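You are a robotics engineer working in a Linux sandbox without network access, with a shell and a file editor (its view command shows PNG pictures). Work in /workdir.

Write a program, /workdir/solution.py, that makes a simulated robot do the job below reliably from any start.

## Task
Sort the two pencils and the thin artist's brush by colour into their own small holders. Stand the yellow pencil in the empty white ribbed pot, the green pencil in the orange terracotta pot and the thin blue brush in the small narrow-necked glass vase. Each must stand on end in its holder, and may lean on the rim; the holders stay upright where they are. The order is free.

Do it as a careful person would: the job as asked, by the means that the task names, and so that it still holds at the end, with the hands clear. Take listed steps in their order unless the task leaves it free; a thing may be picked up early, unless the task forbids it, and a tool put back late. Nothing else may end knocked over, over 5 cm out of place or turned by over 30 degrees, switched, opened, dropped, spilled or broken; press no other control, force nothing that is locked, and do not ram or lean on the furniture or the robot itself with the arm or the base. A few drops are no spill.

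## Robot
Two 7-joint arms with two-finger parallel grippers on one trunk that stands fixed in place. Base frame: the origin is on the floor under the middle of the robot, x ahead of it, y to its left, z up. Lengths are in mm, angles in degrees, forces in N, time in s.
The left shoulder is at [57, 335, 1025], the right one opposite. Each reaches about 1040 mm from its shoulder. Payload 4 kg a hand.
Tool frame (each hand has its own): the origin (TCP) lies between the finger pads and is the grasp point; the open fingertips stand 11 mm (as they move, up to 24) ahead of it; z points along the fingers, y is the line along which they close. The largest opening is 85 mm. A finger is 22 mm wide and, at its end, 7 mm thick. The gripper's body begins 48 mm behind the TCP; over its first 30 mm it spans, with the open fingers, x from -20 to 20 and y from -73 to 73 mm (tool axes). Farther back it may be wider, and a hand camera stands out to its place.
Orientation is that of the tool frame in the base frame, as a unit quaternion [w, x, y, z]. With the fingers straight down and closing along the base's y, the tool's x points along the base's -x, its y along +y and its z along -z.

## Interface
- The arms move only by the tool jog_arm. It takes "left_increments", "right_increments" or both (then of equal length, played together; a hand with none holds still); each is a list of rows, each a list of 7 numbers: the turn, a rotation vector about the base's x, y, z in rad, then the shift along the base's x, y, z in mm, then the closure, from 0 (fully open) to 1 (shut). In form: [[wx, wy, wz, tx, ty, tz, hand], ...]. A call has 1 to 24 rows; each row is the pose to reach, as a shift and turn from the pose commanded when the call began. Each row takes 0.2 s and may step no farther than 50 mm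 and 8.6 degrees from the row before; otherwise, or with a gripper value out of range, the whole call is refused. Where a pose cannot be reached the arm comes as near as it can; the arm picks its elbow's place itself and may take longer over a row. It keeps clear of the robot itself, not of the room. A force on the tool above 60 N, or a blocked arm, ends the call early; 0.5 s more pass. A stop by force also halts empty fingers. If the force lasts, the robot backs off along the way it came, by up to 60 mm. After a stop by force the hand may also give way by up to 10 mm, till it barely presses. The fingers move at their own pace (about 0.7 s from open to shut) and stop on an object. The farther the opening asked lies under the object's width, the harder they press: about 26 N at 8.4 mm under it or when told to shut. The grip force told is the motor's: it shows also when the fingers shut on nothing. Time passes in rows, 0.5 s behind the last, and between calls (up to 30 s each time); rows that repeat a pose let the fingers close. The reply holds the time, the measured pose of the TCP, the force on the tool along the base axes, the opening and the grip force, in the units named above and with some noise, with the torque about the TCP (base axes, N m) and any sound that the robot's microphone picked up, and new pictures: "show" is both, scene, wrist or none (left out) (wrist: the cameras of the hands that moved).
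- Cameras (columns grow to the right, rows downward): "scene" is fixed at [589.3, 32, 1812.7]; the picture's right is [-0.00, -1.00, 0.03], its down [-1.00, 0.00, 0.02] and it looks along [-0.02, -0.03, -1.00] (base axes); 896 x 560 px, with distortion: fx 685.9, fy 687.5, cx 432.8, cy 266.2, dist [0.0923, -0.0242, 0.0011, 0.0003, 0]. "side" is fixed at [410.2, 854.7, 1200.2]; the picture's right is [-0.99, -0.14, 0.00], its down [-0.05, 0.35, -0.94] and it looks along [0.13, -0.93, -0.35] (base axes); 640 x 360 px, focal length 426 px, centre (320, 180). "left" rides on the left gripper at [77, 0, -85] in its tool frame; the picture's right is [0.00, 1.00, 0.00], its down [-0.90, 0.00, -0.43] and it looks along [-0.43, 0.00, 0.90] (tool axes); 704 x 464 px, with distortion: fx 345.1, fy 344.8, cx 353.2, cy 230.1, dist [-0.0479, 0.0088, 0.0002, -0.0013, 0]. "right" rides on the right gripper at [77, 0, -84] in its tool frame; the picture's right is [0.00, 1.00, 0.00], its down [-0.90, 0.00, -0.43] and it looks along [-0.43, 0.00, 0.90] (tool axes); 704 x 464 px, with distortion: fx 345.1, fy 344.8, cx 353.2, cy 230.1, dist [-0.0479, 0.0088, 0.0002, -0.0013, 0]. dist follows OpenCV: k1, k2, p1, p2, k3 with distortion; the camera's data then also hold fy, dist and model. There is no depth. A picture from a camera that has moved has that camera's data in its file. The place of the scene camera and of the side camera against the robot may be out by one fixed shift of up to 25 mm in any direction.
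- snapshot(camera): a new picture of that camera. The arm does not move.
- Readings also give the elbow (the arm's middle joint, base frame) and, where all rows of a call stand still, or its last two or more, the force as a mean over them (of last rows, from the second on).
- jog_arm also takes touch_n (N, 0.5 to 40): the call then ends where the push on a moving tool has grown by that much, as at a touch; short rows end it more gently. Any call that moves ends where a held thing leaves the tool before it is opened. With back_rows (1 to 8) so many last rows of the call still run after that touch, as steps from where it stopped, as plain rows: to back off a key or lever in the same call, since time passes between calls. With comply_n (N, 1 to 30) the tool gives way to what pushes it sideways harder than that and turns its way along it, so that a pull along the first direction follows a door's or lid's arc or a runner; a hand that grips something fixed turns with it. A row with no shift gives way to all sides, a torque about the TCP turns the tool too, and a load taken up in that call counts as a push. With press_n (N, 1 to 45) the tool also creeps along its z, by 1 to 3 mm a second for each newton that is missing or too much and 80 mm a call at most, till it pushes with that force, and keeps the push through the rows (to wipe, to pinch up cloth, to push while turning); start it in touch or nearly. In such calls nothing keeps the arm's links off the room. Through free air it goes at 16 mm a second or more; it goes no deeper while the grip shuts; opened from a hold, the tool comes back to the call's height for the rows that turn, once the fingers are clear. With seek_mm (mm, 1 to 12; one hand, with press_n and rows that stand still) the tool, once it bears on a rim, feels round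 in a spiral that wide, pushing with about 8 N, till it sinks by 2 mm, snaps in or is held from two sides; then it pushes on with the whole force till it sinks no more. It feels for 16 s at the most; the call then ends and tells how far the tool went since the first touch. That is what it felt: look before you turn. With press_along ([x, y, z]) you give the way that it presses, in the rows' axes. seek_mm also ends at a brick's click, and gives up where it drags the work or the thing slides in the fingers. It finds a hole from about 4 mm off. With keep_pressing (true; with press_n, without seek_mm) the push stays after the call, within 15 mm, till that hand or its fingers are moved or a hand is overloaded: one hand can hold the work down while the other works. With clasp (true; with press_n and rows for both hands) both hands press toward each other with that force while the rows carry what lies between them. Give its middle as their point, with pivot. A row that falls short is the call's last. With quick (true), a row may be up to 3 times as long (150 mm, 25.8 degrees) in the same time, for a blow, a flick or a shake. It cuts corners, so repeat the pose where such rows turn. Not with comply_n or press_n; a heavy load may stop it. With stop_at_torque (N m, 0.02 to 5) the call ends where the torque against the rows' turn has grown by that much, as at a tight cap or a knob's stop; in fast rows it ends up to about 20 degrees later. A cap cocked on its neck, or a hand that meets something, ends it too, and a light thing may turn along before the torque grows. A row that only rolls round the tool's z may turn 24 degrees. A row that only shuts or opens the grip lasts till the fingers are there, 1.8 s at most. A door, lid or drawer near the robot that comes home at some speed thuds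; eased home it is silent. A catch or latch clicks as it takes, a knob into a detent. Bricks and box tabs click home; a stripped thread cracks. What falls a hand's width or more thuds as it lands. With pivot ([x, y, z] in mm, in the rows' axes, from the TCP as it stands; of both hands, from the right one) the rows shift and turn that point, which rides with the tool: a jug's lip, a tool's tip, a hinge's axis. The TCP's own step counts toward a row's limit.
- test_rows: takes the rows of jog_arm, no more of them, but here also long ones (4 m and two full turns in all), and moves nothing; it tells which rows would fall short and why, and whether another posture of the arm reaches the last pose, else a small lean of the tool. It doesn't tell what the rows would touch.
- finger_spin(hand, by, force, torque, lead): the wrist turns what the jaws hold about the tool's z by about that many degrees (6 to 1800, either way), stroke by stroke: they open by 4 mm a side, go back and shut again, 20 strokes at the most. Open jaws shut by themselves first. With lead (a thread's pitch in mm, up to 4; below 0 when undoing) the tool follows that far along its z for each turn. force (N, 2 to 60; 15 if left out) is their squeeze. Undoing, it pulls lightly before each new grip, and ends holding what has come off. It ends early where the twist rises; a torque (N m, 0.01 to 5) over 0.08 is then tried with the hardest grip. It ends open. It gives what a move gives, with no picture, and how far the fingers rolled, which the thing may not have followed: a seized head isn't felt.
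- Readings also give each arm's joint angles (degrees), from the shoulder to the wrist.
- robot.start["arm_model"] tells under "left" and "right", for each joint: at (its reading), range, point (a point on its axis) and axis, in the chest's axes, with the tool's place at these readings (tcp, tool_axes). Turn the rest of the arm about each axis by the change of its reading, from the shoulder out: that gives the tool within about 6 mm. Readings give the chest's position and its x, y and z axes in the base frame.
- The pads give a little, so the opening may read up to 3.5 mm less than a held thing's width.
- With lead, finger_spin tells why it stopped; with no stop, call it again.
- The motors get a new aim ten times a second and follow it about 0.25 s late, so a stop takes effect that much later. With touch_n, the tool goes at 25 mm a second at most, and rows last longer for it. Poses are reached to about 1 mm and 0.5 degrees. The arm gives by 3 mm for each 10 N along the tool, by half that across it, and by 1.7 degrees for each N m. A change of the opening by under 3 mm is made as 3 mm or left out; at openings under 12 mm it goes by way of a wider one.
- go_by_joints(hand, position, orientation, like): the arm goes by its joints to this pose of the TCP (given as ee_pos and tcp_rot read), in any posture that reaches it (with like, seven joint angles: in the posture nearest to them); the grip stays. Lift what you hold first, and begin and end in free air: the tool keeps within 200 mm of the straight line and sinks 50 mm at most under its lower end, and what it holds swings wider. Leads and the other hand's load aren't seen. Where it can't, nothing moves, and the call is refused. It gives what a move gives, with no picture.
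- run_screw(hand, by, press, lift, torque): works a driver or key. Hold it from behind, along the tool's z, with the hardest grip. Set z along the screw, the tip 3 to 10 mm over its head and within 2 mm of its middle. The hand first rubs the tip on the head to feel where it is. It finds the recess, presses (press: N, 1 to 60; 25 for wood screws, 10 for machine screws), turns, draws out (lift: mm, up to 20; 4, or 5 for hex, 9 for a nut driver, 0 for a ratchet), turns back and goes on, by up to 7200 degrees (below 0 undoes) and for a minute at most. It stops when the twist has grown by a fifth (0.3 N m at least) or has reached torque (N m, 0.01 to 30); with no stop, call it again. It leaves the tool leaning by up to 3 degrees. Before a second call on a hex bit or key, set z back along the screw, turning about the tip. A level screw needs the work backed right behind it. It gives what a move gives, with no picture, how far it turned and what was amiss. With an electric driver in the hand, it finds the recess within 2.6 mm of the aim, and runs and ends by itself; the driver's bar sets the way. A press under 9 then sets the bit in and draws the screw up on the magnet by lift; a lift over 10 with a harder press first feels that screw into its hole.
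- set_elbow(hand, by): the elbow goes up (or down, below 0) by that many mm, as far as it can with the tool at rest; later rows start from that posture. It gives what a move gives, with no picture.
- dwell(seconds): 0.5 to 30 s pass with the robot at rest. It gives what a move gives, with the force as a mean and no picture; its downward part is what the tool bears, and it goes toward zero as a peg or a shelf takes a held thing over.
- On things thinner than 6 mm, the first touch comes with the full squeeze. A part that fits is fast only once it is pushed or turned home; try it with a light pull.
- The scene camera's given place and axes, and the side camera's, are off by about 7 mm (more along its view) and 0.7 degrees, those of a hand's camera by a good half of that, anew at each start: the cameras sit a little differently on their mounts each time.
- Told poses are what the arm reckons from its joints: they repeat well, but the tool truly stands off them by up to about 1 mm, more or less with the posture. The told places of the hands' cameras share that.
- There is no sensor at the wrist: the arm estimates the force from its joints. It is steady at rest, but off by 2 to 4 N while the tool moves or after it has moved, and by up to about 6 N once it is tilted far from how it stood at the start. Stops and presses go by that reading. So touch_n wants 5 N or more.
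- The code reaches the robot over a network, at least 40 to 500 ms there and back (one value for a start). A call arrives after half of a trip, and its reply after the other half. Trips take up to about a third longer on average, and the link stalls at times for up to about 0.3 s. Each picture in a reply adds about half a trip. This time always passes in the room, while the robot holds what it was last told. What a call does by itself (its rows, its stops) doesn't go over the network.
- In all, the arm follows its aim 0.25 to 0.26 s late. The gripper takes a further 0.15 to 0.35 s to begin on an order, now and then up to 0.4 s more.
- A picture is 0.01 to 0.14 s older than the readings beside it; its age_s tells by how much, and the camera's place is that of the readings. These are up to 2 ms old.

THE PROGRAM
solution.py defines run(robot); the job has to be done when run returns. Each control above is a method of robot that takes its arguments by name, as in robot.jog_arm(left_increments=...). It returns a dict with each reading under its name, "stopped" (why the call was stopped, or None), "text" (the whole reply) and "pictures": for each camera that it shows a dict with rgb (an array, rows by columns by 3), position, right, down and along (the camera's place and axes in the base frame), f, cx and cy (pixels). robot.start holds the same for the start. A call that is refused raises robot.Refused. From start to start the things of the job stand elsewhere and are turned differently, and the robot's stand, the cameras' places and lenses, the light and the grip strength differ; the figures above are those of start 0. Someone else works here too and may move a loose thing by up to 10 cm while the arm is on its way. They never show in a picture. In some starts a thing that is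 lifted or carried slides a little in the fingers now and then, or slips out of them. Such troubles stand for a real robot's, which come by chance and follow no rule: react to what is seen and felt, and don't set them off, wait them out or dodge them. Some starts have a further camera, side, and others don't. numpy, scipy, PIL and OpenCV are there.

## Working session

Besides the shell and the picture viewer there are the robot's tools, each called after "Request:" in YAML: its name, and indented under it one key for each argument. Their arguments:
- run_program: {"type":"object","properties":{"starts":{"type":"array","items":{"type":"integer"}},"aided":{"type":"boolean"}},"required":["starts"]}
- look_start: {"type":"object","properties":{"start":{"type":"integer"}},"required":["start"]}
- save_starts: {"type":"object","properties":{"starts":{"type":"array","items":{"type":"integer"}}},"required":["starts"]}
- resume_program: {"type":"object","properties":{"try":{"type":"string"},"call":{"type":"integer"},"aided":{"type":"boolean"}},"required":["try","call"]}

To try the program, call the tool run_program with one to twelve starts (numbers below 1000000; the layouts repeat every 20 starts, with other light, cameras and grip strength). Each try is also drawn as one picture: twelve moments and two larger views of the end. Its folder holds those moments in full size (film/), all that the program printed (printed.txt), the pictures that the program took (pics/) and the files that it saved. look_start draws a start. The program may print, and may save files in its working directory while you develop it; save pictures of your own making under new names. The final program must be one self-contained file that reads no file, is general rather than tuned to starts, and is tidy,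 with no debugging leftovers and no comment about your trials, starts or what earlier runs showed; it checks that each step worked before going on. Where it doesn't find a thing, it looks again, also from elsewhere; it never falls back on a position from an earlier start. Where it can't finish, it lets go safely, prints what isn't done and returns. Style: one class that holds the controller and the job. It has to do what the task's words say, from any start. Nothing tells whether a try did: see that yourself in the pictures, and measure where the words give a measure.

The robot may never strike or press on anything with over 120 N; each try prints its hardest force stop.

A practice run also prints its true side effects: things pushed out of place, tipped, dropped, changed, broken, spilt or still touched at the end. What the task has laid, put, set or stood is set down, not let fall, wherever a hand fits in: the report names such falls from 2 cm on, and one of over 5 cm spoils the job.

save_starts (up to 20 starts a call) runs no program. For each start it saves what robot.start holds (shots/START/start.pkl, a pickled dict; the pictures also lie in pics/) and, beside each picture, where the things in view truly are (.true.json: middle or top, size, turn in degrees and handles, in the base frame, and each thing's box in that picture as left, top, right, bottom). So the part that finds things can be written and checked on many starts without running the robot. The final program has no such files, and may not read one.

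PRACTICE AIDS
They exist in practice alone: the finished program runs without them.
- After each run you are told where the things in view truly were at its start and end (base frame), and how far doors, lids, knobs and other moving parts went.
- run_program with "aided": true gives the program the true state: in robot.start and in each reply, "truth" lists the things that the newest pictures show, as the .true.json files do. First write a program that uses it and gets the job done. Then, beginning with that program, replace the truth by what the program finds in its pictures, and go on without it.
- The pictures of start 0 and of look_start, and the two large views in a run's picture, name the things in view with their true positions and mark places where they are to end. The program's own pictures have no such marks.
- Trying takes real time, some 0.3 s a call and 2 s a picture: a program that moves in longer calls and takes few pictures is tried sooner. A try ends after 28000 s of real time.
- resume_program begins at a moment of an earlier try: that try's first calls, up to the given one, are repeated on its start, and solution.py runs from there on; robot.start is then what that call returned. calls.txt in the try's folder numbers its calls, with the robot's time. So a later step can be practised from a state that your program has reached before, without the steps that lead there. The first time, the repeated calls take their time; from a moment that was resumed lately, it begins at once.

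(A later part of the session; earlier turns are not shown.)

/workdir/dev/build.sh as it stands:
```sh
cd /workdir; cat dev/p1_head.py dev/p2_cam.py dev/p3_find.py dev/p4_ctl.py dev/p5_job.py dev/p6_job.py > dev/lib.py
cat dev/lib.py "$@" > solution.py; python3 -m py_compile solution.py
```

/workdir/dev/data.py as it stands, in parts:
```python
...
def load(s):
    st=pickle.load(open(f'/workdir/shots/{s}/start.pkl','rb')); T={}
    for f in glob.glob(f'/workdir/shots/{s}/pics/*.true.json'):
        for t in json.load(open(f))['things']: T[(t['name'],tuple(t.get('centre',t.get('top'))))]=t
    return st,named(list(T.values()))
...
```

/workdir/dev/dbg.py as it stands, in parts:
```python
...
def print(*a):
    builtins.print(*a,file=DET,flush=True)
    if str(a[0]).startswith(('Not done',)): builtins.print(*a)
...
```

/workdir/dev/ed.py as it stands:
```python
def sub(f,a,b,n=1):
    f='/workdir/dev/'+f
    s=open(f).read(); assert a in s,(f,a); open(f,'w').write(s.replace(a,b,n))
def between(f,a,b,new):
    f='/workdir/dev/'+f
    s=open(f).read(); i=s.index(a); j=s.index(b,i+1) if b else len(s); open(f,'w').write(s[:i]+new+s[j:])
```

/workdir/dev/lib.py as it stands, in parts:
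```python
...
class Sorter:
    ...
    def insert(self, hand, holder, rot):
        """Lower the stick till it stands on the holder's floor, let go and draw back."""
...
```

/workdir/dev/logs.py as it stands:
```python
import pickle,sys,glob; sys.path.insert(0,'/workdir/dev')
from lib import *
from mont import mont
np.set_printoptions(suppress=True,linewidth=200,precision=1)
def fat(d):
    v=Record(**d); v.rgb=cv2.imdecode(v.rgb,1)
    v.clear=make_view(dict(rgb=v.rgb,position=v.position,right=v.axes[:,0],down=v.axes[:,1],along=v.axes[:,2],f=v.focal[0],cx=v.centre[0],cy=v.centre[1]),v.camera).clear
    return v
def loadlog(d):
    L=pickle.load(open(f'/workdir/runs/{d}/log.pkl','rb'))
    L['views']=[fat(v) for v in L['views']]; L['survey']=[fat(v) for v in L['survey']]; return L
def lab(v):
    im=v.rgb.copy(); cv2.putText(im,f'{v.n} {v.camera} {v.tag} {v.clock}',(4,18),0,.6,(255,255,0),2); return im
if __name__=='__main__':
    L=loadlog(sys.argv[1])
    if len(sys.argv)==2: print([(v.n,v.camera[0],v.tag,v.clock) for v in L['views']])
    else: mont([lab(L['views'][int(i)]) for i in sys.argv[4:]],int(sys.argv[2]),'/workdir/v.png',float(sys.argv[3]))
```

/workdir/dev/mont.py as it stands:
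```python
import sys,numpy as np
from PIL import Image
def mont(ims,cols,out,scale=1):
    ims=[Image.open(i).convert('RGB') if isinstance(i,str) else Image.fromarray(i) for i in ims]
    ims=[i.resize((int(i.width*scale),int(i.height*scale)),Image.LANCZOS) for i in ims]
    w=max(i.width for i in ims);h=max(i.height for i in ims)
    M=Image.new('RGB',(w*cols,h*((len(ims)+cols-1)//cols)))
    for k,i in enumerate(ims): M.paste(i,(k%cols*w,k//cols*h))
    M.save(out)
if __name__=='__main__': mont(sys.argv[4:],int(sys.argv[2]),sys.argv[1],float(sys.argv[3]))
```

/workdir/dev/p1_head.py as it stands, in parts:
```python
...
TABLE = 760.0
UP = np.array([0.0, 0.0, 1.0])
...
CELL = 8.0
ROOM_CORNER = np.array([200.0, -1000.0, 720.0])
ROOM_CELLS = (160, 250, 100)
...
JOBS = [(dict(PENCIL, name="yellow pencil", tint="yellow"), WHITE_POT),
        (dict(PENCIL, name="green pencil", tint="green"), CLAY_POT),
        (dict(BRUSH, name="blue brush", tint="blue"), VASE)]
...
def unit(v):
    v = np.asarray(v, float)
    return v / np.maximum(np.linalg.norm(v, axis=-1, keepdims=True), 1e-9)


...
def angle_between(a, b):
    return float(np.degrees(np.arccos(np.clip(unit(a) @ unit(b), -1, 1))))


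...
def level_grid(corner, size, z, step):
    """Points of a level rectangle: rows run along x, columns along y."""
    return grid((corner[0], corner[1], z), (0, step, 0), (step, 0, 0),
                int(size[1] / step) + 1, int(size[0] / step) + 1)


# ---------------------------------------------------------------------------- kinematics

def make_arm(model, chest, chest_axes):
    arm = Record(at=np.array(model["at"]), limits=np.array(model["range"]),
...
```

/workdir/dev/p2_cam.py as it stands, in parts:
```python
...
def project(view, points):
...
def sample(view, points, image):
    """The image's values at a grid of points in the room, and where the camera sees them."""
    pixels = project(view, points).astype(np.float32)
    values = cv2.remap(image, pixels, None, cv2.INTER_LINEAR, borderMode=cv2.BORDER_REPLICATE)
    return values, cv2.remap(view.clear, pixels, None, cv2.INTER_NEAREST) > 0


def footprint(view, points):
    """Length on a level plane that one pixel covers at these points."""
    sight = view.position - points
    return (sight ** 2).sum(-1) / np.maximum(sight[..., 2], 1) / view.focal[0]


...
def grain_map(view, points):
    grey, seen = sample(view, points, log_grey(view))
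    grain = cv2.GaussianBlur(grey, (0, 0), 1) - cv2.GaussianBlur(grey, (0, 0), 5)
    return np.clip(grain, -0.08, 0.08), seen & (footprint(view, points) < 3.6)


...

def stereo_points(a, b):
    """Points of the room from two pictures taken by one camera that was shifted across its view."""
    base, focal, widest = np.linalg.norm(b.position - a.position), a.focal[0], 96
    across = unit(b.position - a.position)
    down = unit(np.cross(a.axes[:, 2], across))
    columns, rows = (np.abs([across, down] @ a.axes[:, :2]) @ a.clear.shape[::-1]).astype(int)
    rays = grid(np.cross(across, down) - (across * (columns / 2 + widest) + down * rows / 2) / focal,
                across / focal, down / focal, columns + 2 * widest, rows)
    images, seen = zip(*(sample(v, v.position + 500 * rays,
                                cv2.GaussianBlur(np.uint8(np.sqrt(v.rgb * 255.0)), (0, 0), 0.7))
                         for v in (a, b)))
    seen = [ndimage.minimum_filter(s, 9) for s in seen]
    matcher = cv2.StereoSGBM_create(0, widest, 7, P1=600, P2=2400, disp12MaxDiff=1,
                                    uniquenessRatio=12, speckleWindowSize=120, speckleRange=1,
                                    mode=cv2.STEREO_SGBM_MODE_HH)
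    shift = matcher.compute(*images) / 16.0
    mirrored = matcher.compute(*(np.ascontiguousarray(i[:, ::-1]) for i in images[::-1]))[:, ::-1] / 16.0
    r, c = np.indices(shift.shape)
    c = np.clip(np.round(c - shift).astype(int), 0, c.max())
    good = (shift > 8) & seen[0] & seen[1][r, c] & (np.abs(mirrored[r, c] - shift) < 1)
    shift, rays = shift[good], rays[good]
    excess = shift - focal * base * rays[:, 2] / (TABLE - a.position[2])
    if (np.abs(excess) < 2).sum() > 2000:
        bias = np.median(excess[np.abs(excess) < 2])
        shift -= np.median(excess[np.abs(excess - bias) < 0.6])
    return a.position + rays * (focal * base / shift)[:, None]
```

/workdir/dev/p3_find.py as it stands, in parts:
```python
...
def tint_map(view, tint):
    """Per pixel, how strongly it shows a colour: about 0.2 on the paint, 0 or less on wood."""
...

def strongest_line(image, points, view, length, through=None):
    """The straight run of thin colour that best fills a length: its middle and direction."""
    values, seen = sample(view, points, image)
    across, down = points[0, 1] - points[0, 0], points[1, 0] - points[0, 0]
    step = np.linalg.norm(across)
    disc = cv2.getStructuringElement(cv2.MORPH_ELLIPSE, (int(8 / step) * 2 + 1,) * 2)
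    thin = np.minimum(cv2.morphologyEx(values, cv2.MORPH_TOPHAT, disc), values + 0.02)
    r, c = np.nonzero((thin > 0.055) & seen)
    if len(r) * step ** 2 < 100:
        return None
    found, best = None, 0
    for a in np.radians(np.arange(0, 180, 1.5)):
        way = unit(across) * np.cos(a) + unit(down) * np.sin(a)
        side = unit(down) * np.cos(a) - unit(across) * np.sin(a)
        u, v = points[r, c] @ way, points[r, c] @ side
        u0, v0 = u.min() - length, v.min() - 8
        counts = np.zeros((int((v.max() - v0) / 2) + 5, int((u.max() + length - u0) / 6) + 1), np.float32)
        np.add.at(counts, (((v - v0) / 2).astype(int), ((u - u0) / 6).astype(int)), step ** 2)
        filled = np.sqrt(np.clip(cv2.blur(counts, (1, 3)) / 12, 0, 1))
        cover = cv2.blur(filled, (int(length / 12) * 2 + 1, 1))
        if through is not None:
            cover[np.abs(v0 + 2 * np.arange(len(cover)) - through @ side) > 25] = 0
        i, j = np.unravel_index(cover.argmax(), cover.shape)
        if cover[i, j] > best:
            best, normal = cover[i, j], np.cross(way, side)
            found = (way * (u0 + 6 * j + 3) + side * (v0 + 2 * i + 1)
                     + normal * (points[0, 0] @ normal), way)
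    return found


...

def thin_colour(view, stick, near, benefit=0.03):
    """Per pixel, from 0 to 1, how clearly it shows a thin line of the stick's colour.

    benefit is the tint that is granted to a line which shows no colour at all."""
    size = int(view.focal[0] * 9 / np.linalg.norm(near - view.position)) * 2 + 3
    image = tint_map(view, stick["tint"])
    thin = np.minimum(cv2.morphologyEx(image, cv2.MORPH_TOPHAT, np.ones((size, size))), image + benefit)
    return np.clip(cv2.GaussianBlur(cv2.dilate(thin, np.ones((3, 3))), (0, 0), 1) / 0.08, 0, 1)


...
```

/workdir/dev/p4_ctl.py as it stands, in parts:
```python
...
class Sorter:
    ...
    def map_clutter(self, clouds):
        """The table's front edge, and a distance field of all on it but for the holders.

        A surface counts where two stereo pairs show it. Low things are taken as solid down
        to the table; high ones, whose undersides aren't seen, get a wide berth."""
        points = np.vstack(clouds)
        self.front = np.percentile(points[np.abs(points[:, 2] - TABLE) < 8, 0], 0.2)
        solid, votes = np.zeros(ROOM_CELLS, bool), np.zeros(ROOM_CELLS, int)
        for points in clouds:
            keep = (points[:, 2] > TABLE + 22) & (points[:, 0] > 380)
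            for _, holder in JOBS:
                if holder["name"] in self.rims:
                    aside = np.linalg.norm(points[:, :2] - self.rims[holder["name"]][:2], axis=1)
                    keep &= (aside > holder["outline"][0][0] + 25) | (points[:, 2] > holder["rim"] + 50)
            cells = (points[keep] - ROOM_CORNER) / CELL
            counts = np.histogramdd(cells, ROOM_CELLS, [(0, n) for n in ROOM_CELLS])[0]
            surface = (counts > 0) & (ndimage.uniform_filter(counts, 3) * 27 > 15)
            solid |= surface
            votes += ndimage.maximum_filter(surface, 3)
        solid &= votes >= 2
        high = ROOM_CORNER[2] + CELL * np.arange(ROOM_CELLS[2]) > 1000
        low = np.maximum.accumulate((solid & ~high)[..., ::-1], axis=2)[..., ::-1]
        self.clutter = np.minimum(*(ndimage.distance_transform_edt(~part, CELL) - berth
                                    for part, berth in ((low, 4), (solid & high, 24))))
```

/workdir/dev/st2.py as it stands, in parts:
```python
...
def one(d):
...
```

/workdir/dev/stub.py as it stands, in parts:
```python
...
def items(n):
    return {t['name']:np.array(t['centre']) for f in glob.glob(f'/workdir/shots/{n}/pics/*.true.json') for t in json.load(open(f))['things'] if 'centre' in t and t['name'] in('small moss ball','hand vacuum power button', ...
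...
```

View /workdir/v.png

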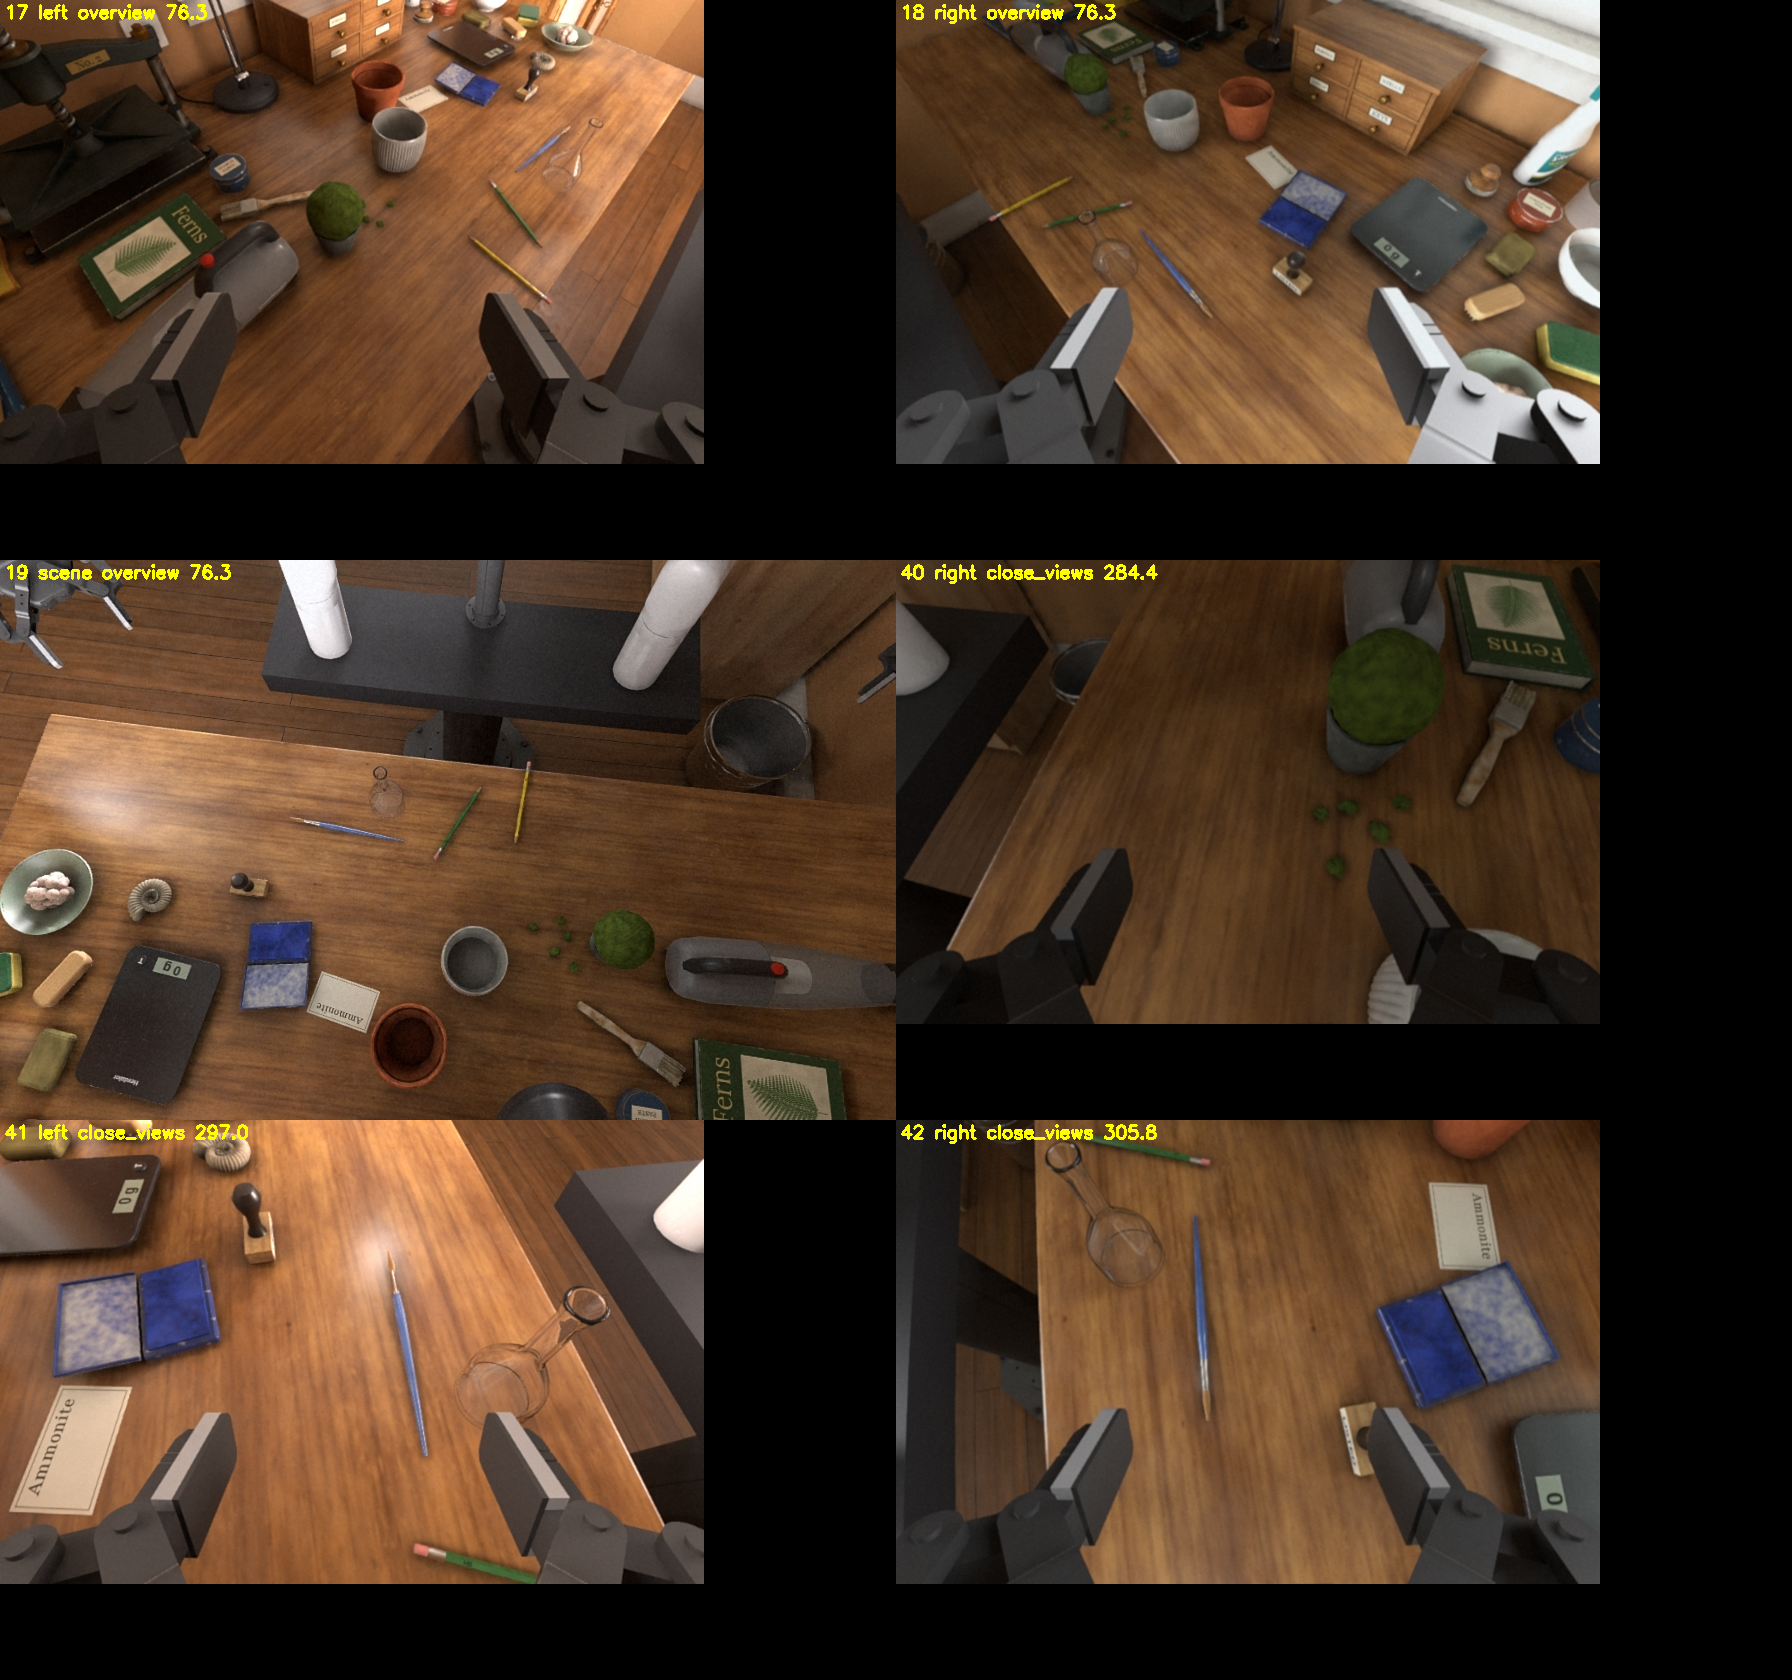

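```bash
cd /workdir && cp -r dev /tmp/dev_before_mem && cat > dev/e4.py <<'E'
import sys; sys.path.insert(0,'/workdir/dev')
from ed import *
sub('p2_cam.py','''    pixels = project(view, points).astype(np.float32)
''','''    parts = np.array_split(points, points.size // 150000 + 1)
    pixels = np.concatenate([np.float32(project(view, part)) for part in parts])
''')
sub('p2_cam.py','''    sight = view.position - points
    return (sight ** 2).sum(-1) / np.maximum''','''    sight = np.subtract(view.position, points, dtype=np.float32)
    return (sight ** 2).sum(-1) / np.maximum''')
sub('p2_cam.py','''def stereo_points(a, b):''','''def disparities(first, second, widest):
    """How far each pixel is shifted in the second picture; matched in bands to spare memory."""
    matcher = cv2.StereoSGBM_create(0, widest, 7, P1=600, P2=2400, disp12MaxDiff=1,
                                    uniquenessRatio=12, speckleWindowSize=120, speckleRange=1,
                                    mode=cv2.STEREO_SGBM_MODE_HH)
    bands = []
    for row in range(0, len(first), 120):
        band = slice(max(row - 40, 0), row + 160)
        bands.append(matcher.compute(first[band].copy(), second[band].copy())[row - band.start:][:120])
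    return np.vstack(bands) / np.float32(16)


def stereo_points(a, b):''')
between('p2_cam.py','''    matcher = cv2.StereoSGBM_create(0, widest, 7, P1=600, P2=2400, disp12MaxDiff=1,
                                    uniquenessRatio=12, speckleWindowSize=120, speckleRange=1,
                                    mode=cv2.STEREO_SGBM_MODE_HH)
    shift =''','''    good = (shift > 8)''','''    shift = disparities(*images, widest)
    mirrored = disparities(images[1][:, ::-1], images[0][:, ::-1], widest)[:, ::-1]
    r, c = np.indices(shift.shape, sparse=True)
    c = np.clip(np.round(c - shift).astype(int), 0, c.max())
''')
sub('p2_cam.py','''    return a.position + rays * (focal * base / shift)[:, None]''','''    return np.float32(a.position + rays * (focal * base / shift)[:, None])''')
sub('p1_head.py','''

# ---------------------------------------------------------------------------- kinematics''','''

def distance_field(solid):
    """For each cell of the room, the distance to the nearest solid one."""
    nearest = ndimage.distance_transform_edt(~solid, return_distances=False, return_indices=True)
    for steps, own in zip(nearest, np.indices(solid.shape, np.int32, sparse=True)):
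        steps -= own
        steps *= steps
    return np.sqrt(nearest.sum(0, dtype=np.float32)) * np.float32(CELL)


# ---------------------------------------------------------------------------- kinematics''')
between('p4_ctl.py','''        points = np.vstack(clouds)''',None,'''        flat = np.concatenate([points[np.abs(points[:, 2] - TABLE) < 8, 0] for points in clouds])
        self.front = float(np.percentile(flat, 0.2))
        solid, votes = np.zeros(ROOM_CELLS, bool), np.zeros(ROOM_CELLS, np.uint8)
        for points in clouds:
            cells = ((points - ROOM_CORNER) // CELL).astype(int)
            keep = (points[:, 2] > TABLE + 22) & (points[:, 0] > 380)
            keep &= ((cells >= 0) & (cells < ROOM_CELLS)).all(1)
            for _, holder in JOBS:
                if holder["name"] in self.rims:
                    aside = np.linalg.norm(points[:, :2] - self.rims[holder["name"]][:2], axis=1)
                    keep &= (aside > holder["outline"][0][0] + 25) | (points[:, 2] > holder["rim"] + 50)
            counts = np.zeros(ROOM_CELLS, np.float32)
            np.add.at(counts, tuple(cells[keep].T), 1)
            surface = (counts > 0) & (ndimage.uniform_filter(counts, 3) > 15.5 / 27)
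            solid |= surface
            votes += ndimage.maximum_filter(surface, 3)
        solid &= votes >= 2
        high = ROOM_CORNER[2] + CELL * np.arange(ROOM_CELLS[2]) > 1000
        low = np.maximum.accumulate((solid & ~high)[..., ::-1], axis=2)[..., ::-1]
        self.clutter = np.minimum(distance_field(low) - 4, distance_field(solid & high) - 24)
''')
E
python3 dev/e4.py && sh dev/build.sh dev/dbg.py dev/trace.py && cat >> dev/mem.py <<'E'
old=np.load('/workdir/runs/031_start317/clutter.npz')['c'].astype(np.float32)
near=old<100; d=(s.clutter-old)[near]; print(np.percentile(d,[0,.1,1,10,50,90,99,99.9,100]), (old<=0).sum(), (s.clutter<=0).sum())
E
python3 dev/mem.py
```

```text
import         peak 90 now 90 anon 42 cpu 0.6
load           peak 162 now 127 anon 75 cpu 0.8
calibrate      peak 274 now 200 anon 142 cpu 5.0
[[-0.51, -1.26, 0.63, -0.36, 0.1, 0.05], [-0.46, -0.43, -2.21, 0.18, -0.04, 0.05], [11.65, -0.47, 16.84, -0.46, -0.7, 0.03]] 0.8540258927745391
rim            peak 201 now 201 anon 142 cpu 9.3
rim            peak 201 now 201 anon 142 cpu 13.5
rim            peak 257 now 183 anon 124 cpu 22.7
stereo         peak 309 now 189 anon 130 cpu 33.3
map            peak 318 now 273 anon 213 cpu 34.8
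390.5679931640625 236.35273475331925 {'white ribbed pot': array([706.8,  48.9, 852. ]), 'terracotta pot': array([845. , -39.3, 857. ]), 'glass vase': array([ 427. , -145.3,  909. ])}
agreed         peak 274 now 274 anon 213 cpu 35.1
agreed         peak 274 now 274 anon 213 cpu 35.4
agreed         peak 274 now 274 anon 213 cpu 35.5
standing       peak 274 now 274 anon 213 cpu 35.7
standing       peak 274 now 274 anon 213 cpu 35.8
standing       peak 274 now 274 anon 213 cpu 35.9
propped        peak 275 now 275 anon 213 cpu 36.2
[-80.  -38.4 -19.5  -6.4   0.    4.9  15.4  23.5  43.8] 329205 332496
```

```bash
cd /workdir && cat > dev/e5.py <<'E'
import sys; sys.path.insert(0,'/workdir/dev')
from ed import *
sub('p2_cam.py','''    return np.clip(grain, -0.08, 0.08), seen''','''    return np.uint8(np.clip(128 + 1600 * grain, 0, 255)), seen''')
sub('p2_cam.py','''    for row in range(0, len(first), 120):
        band = slice(max(row - 40, 0), row + 160)
        bands.append(matcher.compute(first[band].copy(), second[band].copy())[row - band.start:][:120])''','''    for row in range(0, len(first), 100):
        band = slice(max(row - 30, 0), row + 130)
        bands.append(matcher.compute(first[band].copy(), second[band].copy())[row - band.start:][:100])''')
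sub('p1_head.py','''    return np.sqrt(nearest.sum(0, dtype=np.float32)) * np.float32(CELL)''','''    return np.sqrt(nearest.sum(0, dtype=np.float32), dtype=np.float16) * np.float16(CELL)''') if 0 else None

between('p3_find.py','def strongest_line','def thin_colour','''def thin_lines(image, points, view, length, through):
    """Straight runs of thin colour, by how well they fill a length: middles and directions."""
    values, seen = sample(view, points, image)
    across, down = points[0, 1] - points[0, 0], points[1, 0] - points[0, 0]
    step = np.linalg.norm(across)
    disc = cv2.getStructuringElement(cv2.MORPH_ELLIPSE, (int(8 / step) * 2 + 1,) * 2)
    thin = np.minimum(cv2.morphologyEx(values, cv2.MORPH_TOPHAT, disc), values + 0.02)
    spots = points[(thin > 0.055) & seen]
    while len(spots) * step ** 2 >= 100:
        found, best = None, 0
        for a in np.radians(np.arange(0, 180, 1.5)):
            way = unit(across) * np.cos(a) + unit(down) * np.sin(a)
            side = unit(down) * np.cos(a) - unit(across) * np.sin(a)
            u, v = spots @ way, spots @ side
            u0, v0 = u.min() - length, v.min() - 8
            counts = np.zeros((int((v.max() - v0) / 2) + 5, int((u.max() + length - u0) / 6) + 1), np.float32)
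            np.add.at(counts, (((v - v0) / 2).astype(int), ((u - u0) / 6).astype(int)), step ** 2)
            filled = np.sqrt(np.clip(cv2.blur(counts, (1, 3)) / 12, 0, 1))
            cover = cv2.blur(filled, (int(length / 12) * 2 + 1, 1))
            if through is not None:
                cover[np.abs(v0 + 2 * np.arange(len(cover)) - through @ side) > 25] = 0
            i, j = np.unravel_index(cover.argmax(), cover.shape)
            if cover[i, j] > best:
                best, normal = cover[i, j], np.cross(way, side)
                found = (way * (u0 + 6 * j + 3) + side * (v0 + 2 * i + 1)
                         + normal * (points[0, 0] @ normal), way)
        if found is None:
            return
        yield found
        middle, way = found
        aside = np.linalg.norm(np.cross(spots - middle, way), axis=1)
        spots = spots[(aside > 9) | (np.abs((spots - middle) @ way) > 0.7 * length)]


def follow_paint(image, view, length, normal, middle, way):
    """The run of paint along a rough line, on the plane with that normal; or None.

    Gives its two ends, the share between them that shows paint, and the mass of colour along it."""
    along, across = np.arange(-length, length), np.arange(-13, 13.1, 0.5)
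    for _ in range(3):
        side = np.cross(normal, way)
        strip = middle + along[:, None, None] * way + across[:, None] * side
        values, seen = sample(view, strip, image)
        values = cv2.blur(values, (1, 3))
        flanks = np.maximum(values[:, :7].mean(1), values[:, -7:].mean(1))
        core = values[:, 16:-16].max(1)
        seen = seen[:, 20:-20].all(1)
        strength = np.minimum(core - flanks, core + 0.03) * seen
        level = np.percentile(strength[np.abs(along) < length / 2], 75)
        painted = strength > max(0.4 * level, 0.035)
        runs, count = ndimage.label(ndimage.binary_closing(painted, np.ones(11)) | painted)
        if not count:
            return None
        run = runs == np.bincount(runs[painted]).argmax()
        used = run & painted
        if used.sum() < 40:
            return None
        body = np.maximum(values - ((core + np.maximum(flanks, -0.1)) / 2)[:, None], 0)[:, 8:-8]
        centres = body @ across[8:-8] / (body.sum(1) + 1e-6)
        weights = np.ones(used.sum())
        for _ in range(4):
            slope, offset = np.polyfit(along[used], centres[used], 1, w=weights)
            weights = 1 / np.hypot(1, (centres[used] - offset - slope * along[used]) / 0.4)
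        ends = middle + along[run][[0, -1], None] * (way + slope * side) + offset * side
        middle, way = ends.mean(0), unit(way + slope * side)
    return Record(ends=ends, length=np.linalg.norm(ends[1] - ends[0]), cover=used.sum() / run.sum(),
                  masses=body[run].sum(1))


def trace_paint(view, stick, points, through=None, benefit=0.0):
    """Runs of a stick's paint on the plane of a grid of points, the clearest first.

    benefit is added to the tint."""
    image = tint_map(view, stick["tint"]) + benefit
    length = np.ptp(stick["paint"])
    normal = unit(np.cross(points[0, 1] - points[0, 0], points[1, 0] - points[0, 0]))
    lines = itertools.islice(thin_lines(image, points, view, length, through), 5)
    return filter(None, (follow_paint(image, view, length, normal, *line) for line in lines))


def find_lying(view, stick, near=None):
    """All that looks like the stick, lying on the table and seen whole: the blunt end, the way
    to the other end, and how unlike each other the ground is on its two sides."""
    z = TABLE + stick["radius"]
    points = (level_grid((280, -650), (800, 1300), z, 1.5) if near is None
              else level_grid(near[:2] - 190, (380, 380), z, 1.0))
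    start, stop = stick["paint"]
    for paint in trace_paint(view, stick, points):
        if paint.cover < 0.8 or not -stick["faint"] < paint.length - (stop - start) < 14:
            continue
        way = unit(paint.ends[1] - paint.ends[0])
        flanks = np.linspace(*paint.ends, 30) + np.array([[[10]], [[-10]]]) * np.cross(UP, way)
        wood = sample(view, flanks, tint_map(view, "wood"))[0]
        if (wood > 0.03).mean(1).min() < 0.4:
            continue
        if stick["reversible"]:
            beyond = np.arange(3, 21)[:, None] * way
            cool = sample(view, np.array([paint.ends[0] - beyond, paint.ends[1] + beyond]),
                          tint_map(view, "blue"))[0].mean(1)
            way *= 1 if cool[0] > cool[1] else -1  # The ferrule is cooler in colour than the point.
            blunt = paint.ends.mean(0) - way * (start + stop) / 2
        else:
            third = len(paint.masses) // 3
            forwards = paint.masses[:third].mean() < paint.masses[-third:].mean()
            way *= 1 if forwards else -1
            blunt = paint.ends[int(forwards)] - way * stop
        middle = blunt + way * stick["length"] / 2
        yield Record(blunt=blunt, way=way, middle=middle, flat=True, view=view,
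                     blur=float(footprint(view, middle)), uneven=np.median(np.abs(wood[0] - wood[1])),
                     dbg=(paint.length,paint.cover,np.median(wood,1).min(),abs(cool[0]-cool[1]) if stick["reversible"] else 0))


def find_agreed(views, stick):
    """A lying stick on which two views agree, as the sharpest of them shows it; or None."""
    found = [lying for view in views for lying in find_lying(view, stick)]
    agreed = [a for a, b in itertools.permutations(found, 2) if a.view is not b.view
              and np.linalg.norm(a.middle - b.middle) < 10 and angle_between(a.way, b.way) < 5]
    return min(agreed, default=None, key=lambda lying: lying.blur)


''')
E
python3 dev/e5.py && sh dev/build.sh dev/dbg.py dev/trace.py && python3 dev/mem.py | head -12 && cat > dev/st11.py <<'E'
import sys,glob,pickle,os; sys.path.insert(0,'/workdir/dev')
from logs import *
from multiprocessing import Pool
def one(d):
    V=loadlog(os.path.basename(d))['views']; nm=os.path.basename(d); out=[]
    o=[i for i,v in enumerate(V) if v.tag=='overview' and v.camera=='scene'][0]
    for s,_ in JOBS:
        for v in V[:o+1]:
            if v.tag=='look_thrice' and v.n%2: continue
            for f in find_lying(v,s):
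                del f.view; out.append((nm,v.n,v.tag,v.camera,s['tint'],f))
    return out
if __name__=='__main__':
    D=[d for d in sorted(glob.glob('/workdir/runs/0*')) if os.path.exists(d+'/log.pkl') and os.path.basename(d)>'016']
    pickle.dump(sum(Pool(2).map(one,D),[]),open('/tmp/cands.pkl','wb'))
E
time python3 dev/st11.py
```

```text
import         peak 90 now 90 anon 42 cpu 0.6
load           peak 162 now 127 anon 75 cpu 0.7
calibrate      peak 220 now 186 anon 127 cpu 4.9
[[-0.51, -1.26, 0.63, -0.36, 0.1, 0.05], [-0.46, -0.43, -2.21, 0.18, -0.04, 0.05], [11.66, -0.48, 16.85, -0.46, -0.7, 0.03]] 0.8530526244402759
rim            peak 186 now 186 anon 127 cpu 9.3
rim            peak 186 now 186 anon 127 cpu 13.6
rim            peak 260 now 181 anon 122 cpu 23.0
stereo         peak 289 now 237 anon 177 cpu 33.6
map            peak 320 now 275 anon 215 cpu 35.0
390.56689453125 236.51046375428248 {'white ribbed pot': array([706.8,  48.9, 852. ]), 'terracotta pot': array([845.1, -39.3, 857. ]), 'glass vase': array([ 427. , -145.3,  909. ])}
agreed         peak 276 now 276 anon 215 cpu 35.9
agreed         peak 276 now 276 anon 215 cpu 36.3multiprocessing.pool.RemoteTraceback: 
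"""
Traceback (most recent call last):
  File "/workdir/dev/st11.py", line 6, in one
    o=[i for i,v in enumerate(V) if v.tag=='overview' and v.camera=='scene'][0]
      ~~~~~~~~~~~~~~~~~~~~~~~~~~~~~~~~~~~~~~~~~~~~~~~~~~~~~~~~~~~~~~~~~~~~~~^^^
IndexError: list index out of range
"""

The above exception was the direct cause of the following exception:

Traceback (most recent call last):
  File "/workdir/dev/st11.py", line 15, in <module>
    pickle.dump(sum(Pool(2).map(one,D),[]),open('/tmp/cands.pkl','wb'))
                    ~~~~~~~~~~~^^^^^^^
IndexError: list index out of range

real	3m6.800s
user	5m45.241s
sys	0m1.726s
```

```bash
cd /workdir && sed -i "s/v.camera=='scene'\]\[0\]/v.camera=='scene']\n    if not o: return []\n    o=o[0]/" dev/st11.py && time python3 dev/st11.py && cat > dev/st12.py <<'E'
import sys,pickle,collections; sys.path.insert(0,'/workdir/dev')
from lib import *
np.set_printoptions(suppress=True,linewidth=200,precision=3)
C=pickle.load(open('/tmp/cands.pkl','rb')); G=collections.defaultdict(list)
for c in C: G[c[0],c[4]].append(c)
T=collections.defaultdict(list); F=[]; cnt=collections.Counter(); E=collections.defaultdict(list)
for k,g in G.items():
    front=[c for c in g if c[5].middle[0]<700 and abs(c[5].middle[1])<400]
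    ref=max(front,key=lambda a:sum(np.linalg.norm(a[5].middle-b[5].middle)<12 for b in g)-a[5].blur/100)[5]
    n=0
    for c in g:
        f=c[5]; d=f.middle-ref.middle
        if np.linalg.norm(np.cross(d,ref.way))<8 and abs(d@ref.way)<70:
            T[k[1]].append((f.uneven,)+f.dbg); ok=angle_between(f.way,ref.way)<5
            if c[2]=='overview': n+=ok; E[k[1]].append((abs(d@ref.way),np.linalg.norm(np.cross(d,ref.way)),angle_between(f.way,ref.way)))
        else: F.append(c)
    cnt[k[1],n]+=1
print(sorted(cnt.items()))
for t in T: print(t,len(T[t])); print(np.percentile(T[t],[0,1,50,99,100],axis=0)); print(np.percentile(E[t],[50,95,99,100],axis=0).T)
print(len(F))
for c in F[:60]: print(c[:5],c[5].middle[:2].round(),np.array((c[5].uneven,)+c[5].dbg))
E
python3 dev/st12.py
```

```text
[(('blue', 2), 5), (('blue', 3), 58), (('green', 2), 15), (('green', 3), 48), (('yellow', 1), 4), (('yellow', 2), 24), (('yellow', 3), 26), (('yellow', 4), 8), (('yellow', 5), 1)]
yellow 599
[[  0.002 122.      0.861   0.045   0.   ]
 [  0.002 128.      0.944   0.073   0.012]
 [  0.006 138.      1.      0.117   0.077]
 [  0.04  145.021   1.      0.135   0.109]
 [  0.075 147.      1.      0.139   0.161]]
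[[  1.052   5.461  10.311  13.742]
 [  0.493   2.335   4.658   6.006]
 [  0.19    1.235  58.915 179.975]]
green 492
[[  0.002 125.      0.947   0.078   0.018]
 [  0.002 127.91    1.      0.089   0.024]
 [  0.005 133.      1.      0.114   0.076]
 [  0.014 135.      1.      0.126   0.103]
 [  0.017 136.      1.      0.128   0.117]]
[[0.838 4.521 5.628 5.704]
 [0.416 2.483 3.133 3.592]
 [0.067 0.241 0.311 0.323]]
blue 598
[[  0.002 105.      0.955   0.054   0.   ]
 [  0.003 121.97    0.978   0.068   0.   ]
 [  0.006 155.      1.      0.104   0.   ]
 [  0.019 167.      1.      0.118   0.   ]
 [  0.04  169.      1.      0.128   0.   ]]
[[1.486 6.319 7.454 8.814]
 [0.348 2.135 2.922 4.349]
 [0.418 1.492 1.645 1.665]]
541
('016_start10', 0, 'survey', 'left', 'yellow') [471. 321.] [  0.004 137.      1.      0.119   0.085]
('016_start10', 2, 'survey', 'left', 'yellow') [471. 320.] [  0.003 137.      1.      0.118   0.078]
('016_start10', 5, 'survey', 'left', 'yellow') [471. 322.] [  0.004 136.      1.      0.098   0.082]
('016_start10', 12, 'survey', 'scene', 'yellow') [470. 322.] [  0.004 138.      1.      0.123   0.071]
('016_start10', 13, 'overview', 'left', 'yellow') [471. 322.] [  0.005 136.      1.      0.095   0.079]
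('016_start10', 15, 'overview', 'scene', 'yellow') [470. 322.] [  0.003 138.      1.      0.124   0.071]
('016_start12', 0, 'survey', 'left', 'yellow') [504. 122.] [  0.004 138.      1.      0.112   0.066]
('016_start12', 1, 'survey', 'left', 'yellow') [505. 123.] [  0.003 138.      1.      0.114   0.072]
('016_start12', 2, 'survey', 'left', 'yellow') [505. 123.] [  0.003 138.      1.      0.109   0.064]
('016_start12', 5, 'survey', 'left', 'yellow') [505. 123.] [  0.009 140.023   1.      0.107   0.038]
('016_start12', 6, 'survey', 'right', 'yellow') [504. 121.] [  0.007 138.002   1.      0.117   0.071]
('016_start12', 6, 'survey', 'right', 'yellow') [504. 124.] [  0.013 139.238   0.836   0.112   0.002]
('016_start12', 12, 'survey', 'scene', 'yellow') [504. 123.] [  0.003 140.      1.      0.111   0.068]
('016_start12', 13, 'overview', 'left', 'yellow') [505. 123.] [  0.008 140.02    1.      0.106   0.036]
('016_start12', 15, 'overview', 'scene', 'yellow') [504. 122.] [  0.004 139.      1.      0.111   0.074]
('016_start12', 1, 'survey', 'left', 'green') [844. 674.] [  0.015 136.      1.      0.034   0.001]
('016_start12', 2, 'survey', 'left', 'green') [844. 662.] [  0.014 136.      1.      0.029   0.003]
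('016_start13', 0, 'survey', 'left', 'yellow') [469. -34.] [  0.003 138.      1.      0.115   0.071]
('016_start13', 6, 'survey', 'right', 'yellow') [468. -34.] [  0.004 138.      1.      0.114   0.079]
('016_start13', 6, 'survey', 'right', 'yellow') [468. -34.] [  0.004 140.054   1.      0.114   0.077]
('016_start13', 7, 'survey', 'right', 'yellow') [468. -34.] [  0.004 138.024   1.      0.114   0.079]
('016_start13', 7, 'survey', 'right', 'yellow') [468. -34.] [  0.004 138.      1.      0.114   0.078]
('016_start13', 12, 'survey', 'scene', 'yellow') [468. -34.] [  0.003 138.      1.      0.113   0.062]
('016_start13', 15, 'overview', 'scene', 'yellow') [468. -34.] [  0.002 138.      1.      0.114   0.06 ]
('016_start14', 0, 'survey', 'left', 'yellow') [563.  98.] [  0.005 136.      1.      0.113   0.087]
('016_start14', 1, 'survey', 'left', 'yellow') [564.  98.] [  0.006 137.      1.      0.113   0.086]
('016_start14', 5, 'survey', 'left', 'yellow') [564.  98.] [  0.008 138.      1.      0.092   0.063]
('016_start14', 6, 'survey', 'right', 'yellow') [564. 101.] [  0.006 138.      1.      0.118   0.079]
('016_start14', 8, 'survey', 'right', 'yellow') [556. 117.] [  0.008 122.      1.      0.118   0.061]
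('016_start14', 11, 'survey', 'right', 'yellow') [562. 102.] [  0.007 137.      1.      0.142   0.078]
('016_start14', 12, 'survey', 'scene', 'yellow') [563. 100.] [  0.004 138.      1.      0.122   0.068]
('016_start14', 14, 'overview', 'right', 'yellow') [563. 101.] [  0.008 136.      1.      0.143   0.078]
('016_start14', 15, 'overview', 'scene', 'yellow') [563. 100.] [  0.005 138.      1.      0.125   0.067]
('016_start8', 0, 'survey', 'left', 'yellow') [468. 184.] [  0.006 138.      1.      0.117   0.083]
('016_start8', 1, 'survey', 'left', 'yellow') [468. 184.] [  0.007 138.      1.      0.117   0.081]
('016_start8', 2, 'survey', 'left', 'yellow') [468. 184.] [  0.005 138.      1.      0.112   0.078]
('016_start8', 6, 'survey', 'right', 'yellow') [470. 185.] [  0.005 136.      1.      0.132   0.104]
('016_start8', 11, 'survey', 'right', 'yellow') [471. 186.] [  0.006 138.      1.      0.129   0.105]
('016_start8', 12, 'survey', 'scene', 'yellow') [469. 184.] [  0.005 138.      1.      0.125   0.086]
('016_start8', 14, 'overview', 'right', 'yellow') [471. 186.] [  0.009 138.      1.      0.128   0.105]
('016_start8', 15, 'overview', 'scene', 'yellow') [469. 184.] [  0.004 138.      1.      0.127   0.086]
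('016_start9', 0, 'survey', 'left', 'yellow') [547. -18.] [  0.006 137.      1.      0.115   0.078]
('016_start9', 5, 'survey', 'left', 'yellow') [547. -13.] [  0.065 138.      1.      0.055   0.017]
('016_start9', 6, 'survey', 'right', 'yellow') [546. -21.] [  0.008 137.031   0.899   0.116   0.007]
('016_start9', 6, 'survey', 'right', 'yellow') [547. -19.] [  0.006 139.001   1.      0.117   0.09 ]
('016_start9', 12, 'survey', 'scene', 'yellow') [546. -19.] [  0.007 138.      1.      0.114   0.086]
('016_start9', 13, 'overview', 'left', 'yellow') [547. -13.] [  0.067 138.      1.      0.056   0.029]
('016_start9', 15, 'overview', 'scene', 'yellow') [546. -19.] [  0.006 138.      1.      0.113   0.082]
('017_start11', 0, 'survey', 'left', 'yellow') [505.  34.] [  0.006 140.      1.      0.122   0.099]
('017_start11', 5, 'survey', 'left', 'yellow') [506.  33.] [  0.003 142.      1.      0.118   0.071]
('017_start11', 6, 'survey', 'right', 'yellow') [505.  35.] [  0.009 140.018   1.      0.115   0.091]
('017_start11', 6, 'survey', 'right', 'yellow') [505.  35.] [  0.009 139.006   1.      0.115   0.091]
('017_start11', 11, 'survey', 'right', 'yellow') [504.  41.] [  0.014 133.023   0.903   0.109   0.008]
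('017_start11', 13, 'overview', 'left', 'yellow') [507.  32.] [  0.004 138.      1.      0.119   0.067]
('017_start11', 1, 'survey', 'left', 'green') [844. 620.] [  0.014 134.      1.      0.033   0.007]
('017_start11', 2, 'survey', 'left', 'green') [844. 618.] [  0.004 134.      1.      0.034   0.001]
('017_start15', 0, 'survey', 'left', 'yellow') [494.  21.] [  0.005 140.      1.      0.11    0.052]
('017_start15', 5, 'survey', 'left', 'yellow') [494.  22.] [  0.004 138.049   1.      0.109   0.059]
('017_start15', 6, 'survey', 'right', 'yellow') [494.  21.] [  0.004 140.      1.      0.109   0.07 ]
('017_start15', 6, 'survey', 'right', 'yellow') [493.  21.] [  0.005 141.008   1.      0.109   0.071]
real	3m13.952s
user	6m7.475s
sys	0m1.716s
```

```bash
cd /workdir && cat > dev/st13.py <<'E'
import sys,glob,pickle,os,collections; sys.path.insert(0,'/workdir/dev')
from logs import *
C=pickle.load(open('/tmp/cands.pkl','rb')); G=collections.defaultdict(list)
for c in C: G[c[0]].append(c)
out=[]
for nm,g in G.items():
    V=pickle.load(open(f'/workdir/runs/{nm}/log.pkl','rb'))['views']; cache={}
    def ref(t,excl=None):
        q=[c for c in g if c[4]==t and c[5].middle[0]<700 and abs(c[5].middle[1])<400 and (excl is None or np.linalg.norm(c[5].middle-excl.middle)>25)]
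        return max(q,key=lambda a:sum(np.linalg.norm(a[5].middle-b[5].middle)<12 for b in q)-a[5].blur/100)[5]
    R={'green':ref('green'),'blue':ref('blue')}; R['yellow']=ref('yellow',R['green'])
    for c in g:
        f=c[5]; st=[s for s,_ in JOBS if s['tint']==c[4]][0]
        what=[t for t,r in R.items() if np.linalg.norm(np.cross(f.middle-r.middle,r.way))<10 and abs((f.middle-r.middle)@r.way)<70]
        if c[1] not in cache: v=fat(V[c[1]]); cache[c[1]]=(v,{t:tint_map(v,t) for t in R})
        v,M=cache[c[1]]; side=np.cross(UP,f.way); line=f.blunt+np.linspace(st['paint'][1]-110,st['paint'][1]-8,30)[:,None]*f.way
        core=line+np.arange(-3,3.1)[:,None,None]*side; fl=line+np.array([-11,11])[:,None,None]*side
        red=np.log(v.rgb[...,0].astype(np.float32)+12); grn=np.log(v.rgb[...,1].astype(np.float32)+12)
        feat=[np.median(sample(v,core,M[t])[0].max(0)) for t in ('yellow','green','blue')]+[np.median(sample(v,core[2:5],im)[0].mean(0)-sample(v,fl,im)[0].mean(0)) for im in (red,grn)]
        out.append((c[:5],what[0] if what else 'other',feat+[f.uneven,f.dbg[2],f.dbg[3],f.blur],f,R[c[4]]))
pickle.dump(out,open('/tmp/feat.pkl','wb'))
np.set_printoptions(suppress=True,linewidth=200,precision=3)
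K=collections.defaultdict(list)
for o in out: K[o[0][4],o[1]].append(o[2])
print('cols: yellow green blue dred dgreen uneven wood cool blur')
for k in sorted(K): print(k,len(K[k])); print(np.percentile(K[k],[0,2,50,98,100],axis=0))
E
python3 dev/st13.py
```

```text
cols: yellow green blue dred dgreen uneven wood cool blur
('blue', 'blue') 598
[[-0.134 -0.114  0.035 -0.75  -0.391  0.002  0.054  0.     1.37 ]
 [-0.114 -0.104  0.049 -0.615 -0.263  0.003  0.07   0.     1.393]
 [-0.075 -0.066  0.106 -0.334  0.114  0.006  0.104  0.     2.106]
 [-0.04  -0.035  0.152 -0.06   0.396  0.017  0.116  0.     4.473]
 [-0.033 -0.018  0.166  0.115  0.559  0.04   0.128  0.     4.612]]
('green', 'green') 492
[[-0.132  0.026 -0.173 -0.828 -0.256  0.002  0.078  0.018  1.297]
 [-0.1    0.034 -0.17  -0.706 -0.177  0.003  0.092  0.036  1.422]
 [-0.017  0.112 -0.155 -0.518  0.115  0.005  0.114  0.076  2.055]
 [ 0.068  0.165 -0.076 -0.145  0.358  0.012  0.125  0.101  3.745]
 [ 0.09   0.175  0.     0.54   0.952  0.017  0.128  0.117  3.774]]
('green', 'other') 83
[[-0.08   0.036 -0.175 -0.895 -0.679  0.004  0.026  0.     2.321]
 [-0.072  0.039 -0.174 -0.87  -0.64   0.004  0.028  0.001  2.382]
 [-0.024  0.06  -0.155 -0.721 -0.448  0.012  0.035  0.005  3.128]
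 [ 0.03   0.077 -0.137 -0.502 -0.23   0.092  0.054  0.122  3.802]
 [ 0.045  0.079 -0.136 -0.483 -0.213  0.095  0.055  0.127  4.044]]
('yellow', 'green') 528
[[-0.1    0.011 -0.173 -0.896 -0.658  0.002  0.036  0.     1.297]
 [-0.064  0.032 -0.17  -0.742 -0.304  0.002  0.054  0.02   1.404]
 [ 0.014  0.121 -0.153 -0.517  0.135  0.005  0.114  0.074  1.737]
 [ 0.106  0.168 -0.118 -0.101  0.303  0.066  0.126  0.1    3.568]
 [ 0.12   0.173 -0.072  0.098  0.438  0.083  0.129  0.112  3.759]]
('yellow', 'other') 7
[[ 0.04  -0.077 -0.103 -0.949 -0.805  0.018  0.029  0.001  4.489]
 [ 0.043 -0.073 -0.1   -0.935 -0.794  0.018  0.029  0.001  4.503]
 [ 0.07  -0.02  -0.074 -0.754 -0.641  0.083  0.037  0.008  4.93 ]
 [ 0.107 -0.017 -0.062 -0.028  0.09   0.096  0.085  0.051  5.502]
 [ 0.109 -0.017 -0.061 -0.012  0.1    0.097  0.088  0.054  5.558]]
('yellow', 'yellow') 522
[[ 0.048 -0.089 -0.238  0.1    0.177  0.002  0.08   0.     1.289]
 [ 0.093 -0.084 -0.234  0.15   0.352  0.003  0.095  0.036  1.39 ]
 [ 0.162 -0.064 -0.213  0.423  0.611  0.006  0.121  0.081  2.037]
 [ 0.2   -0.026 -0.084  0.558  0.747  0.02   0.139  0.11   5.072]
 [ 0.205 -0.004 -0.057  0.625  0.831  0.03   0.145  0.205  5.459]]
```

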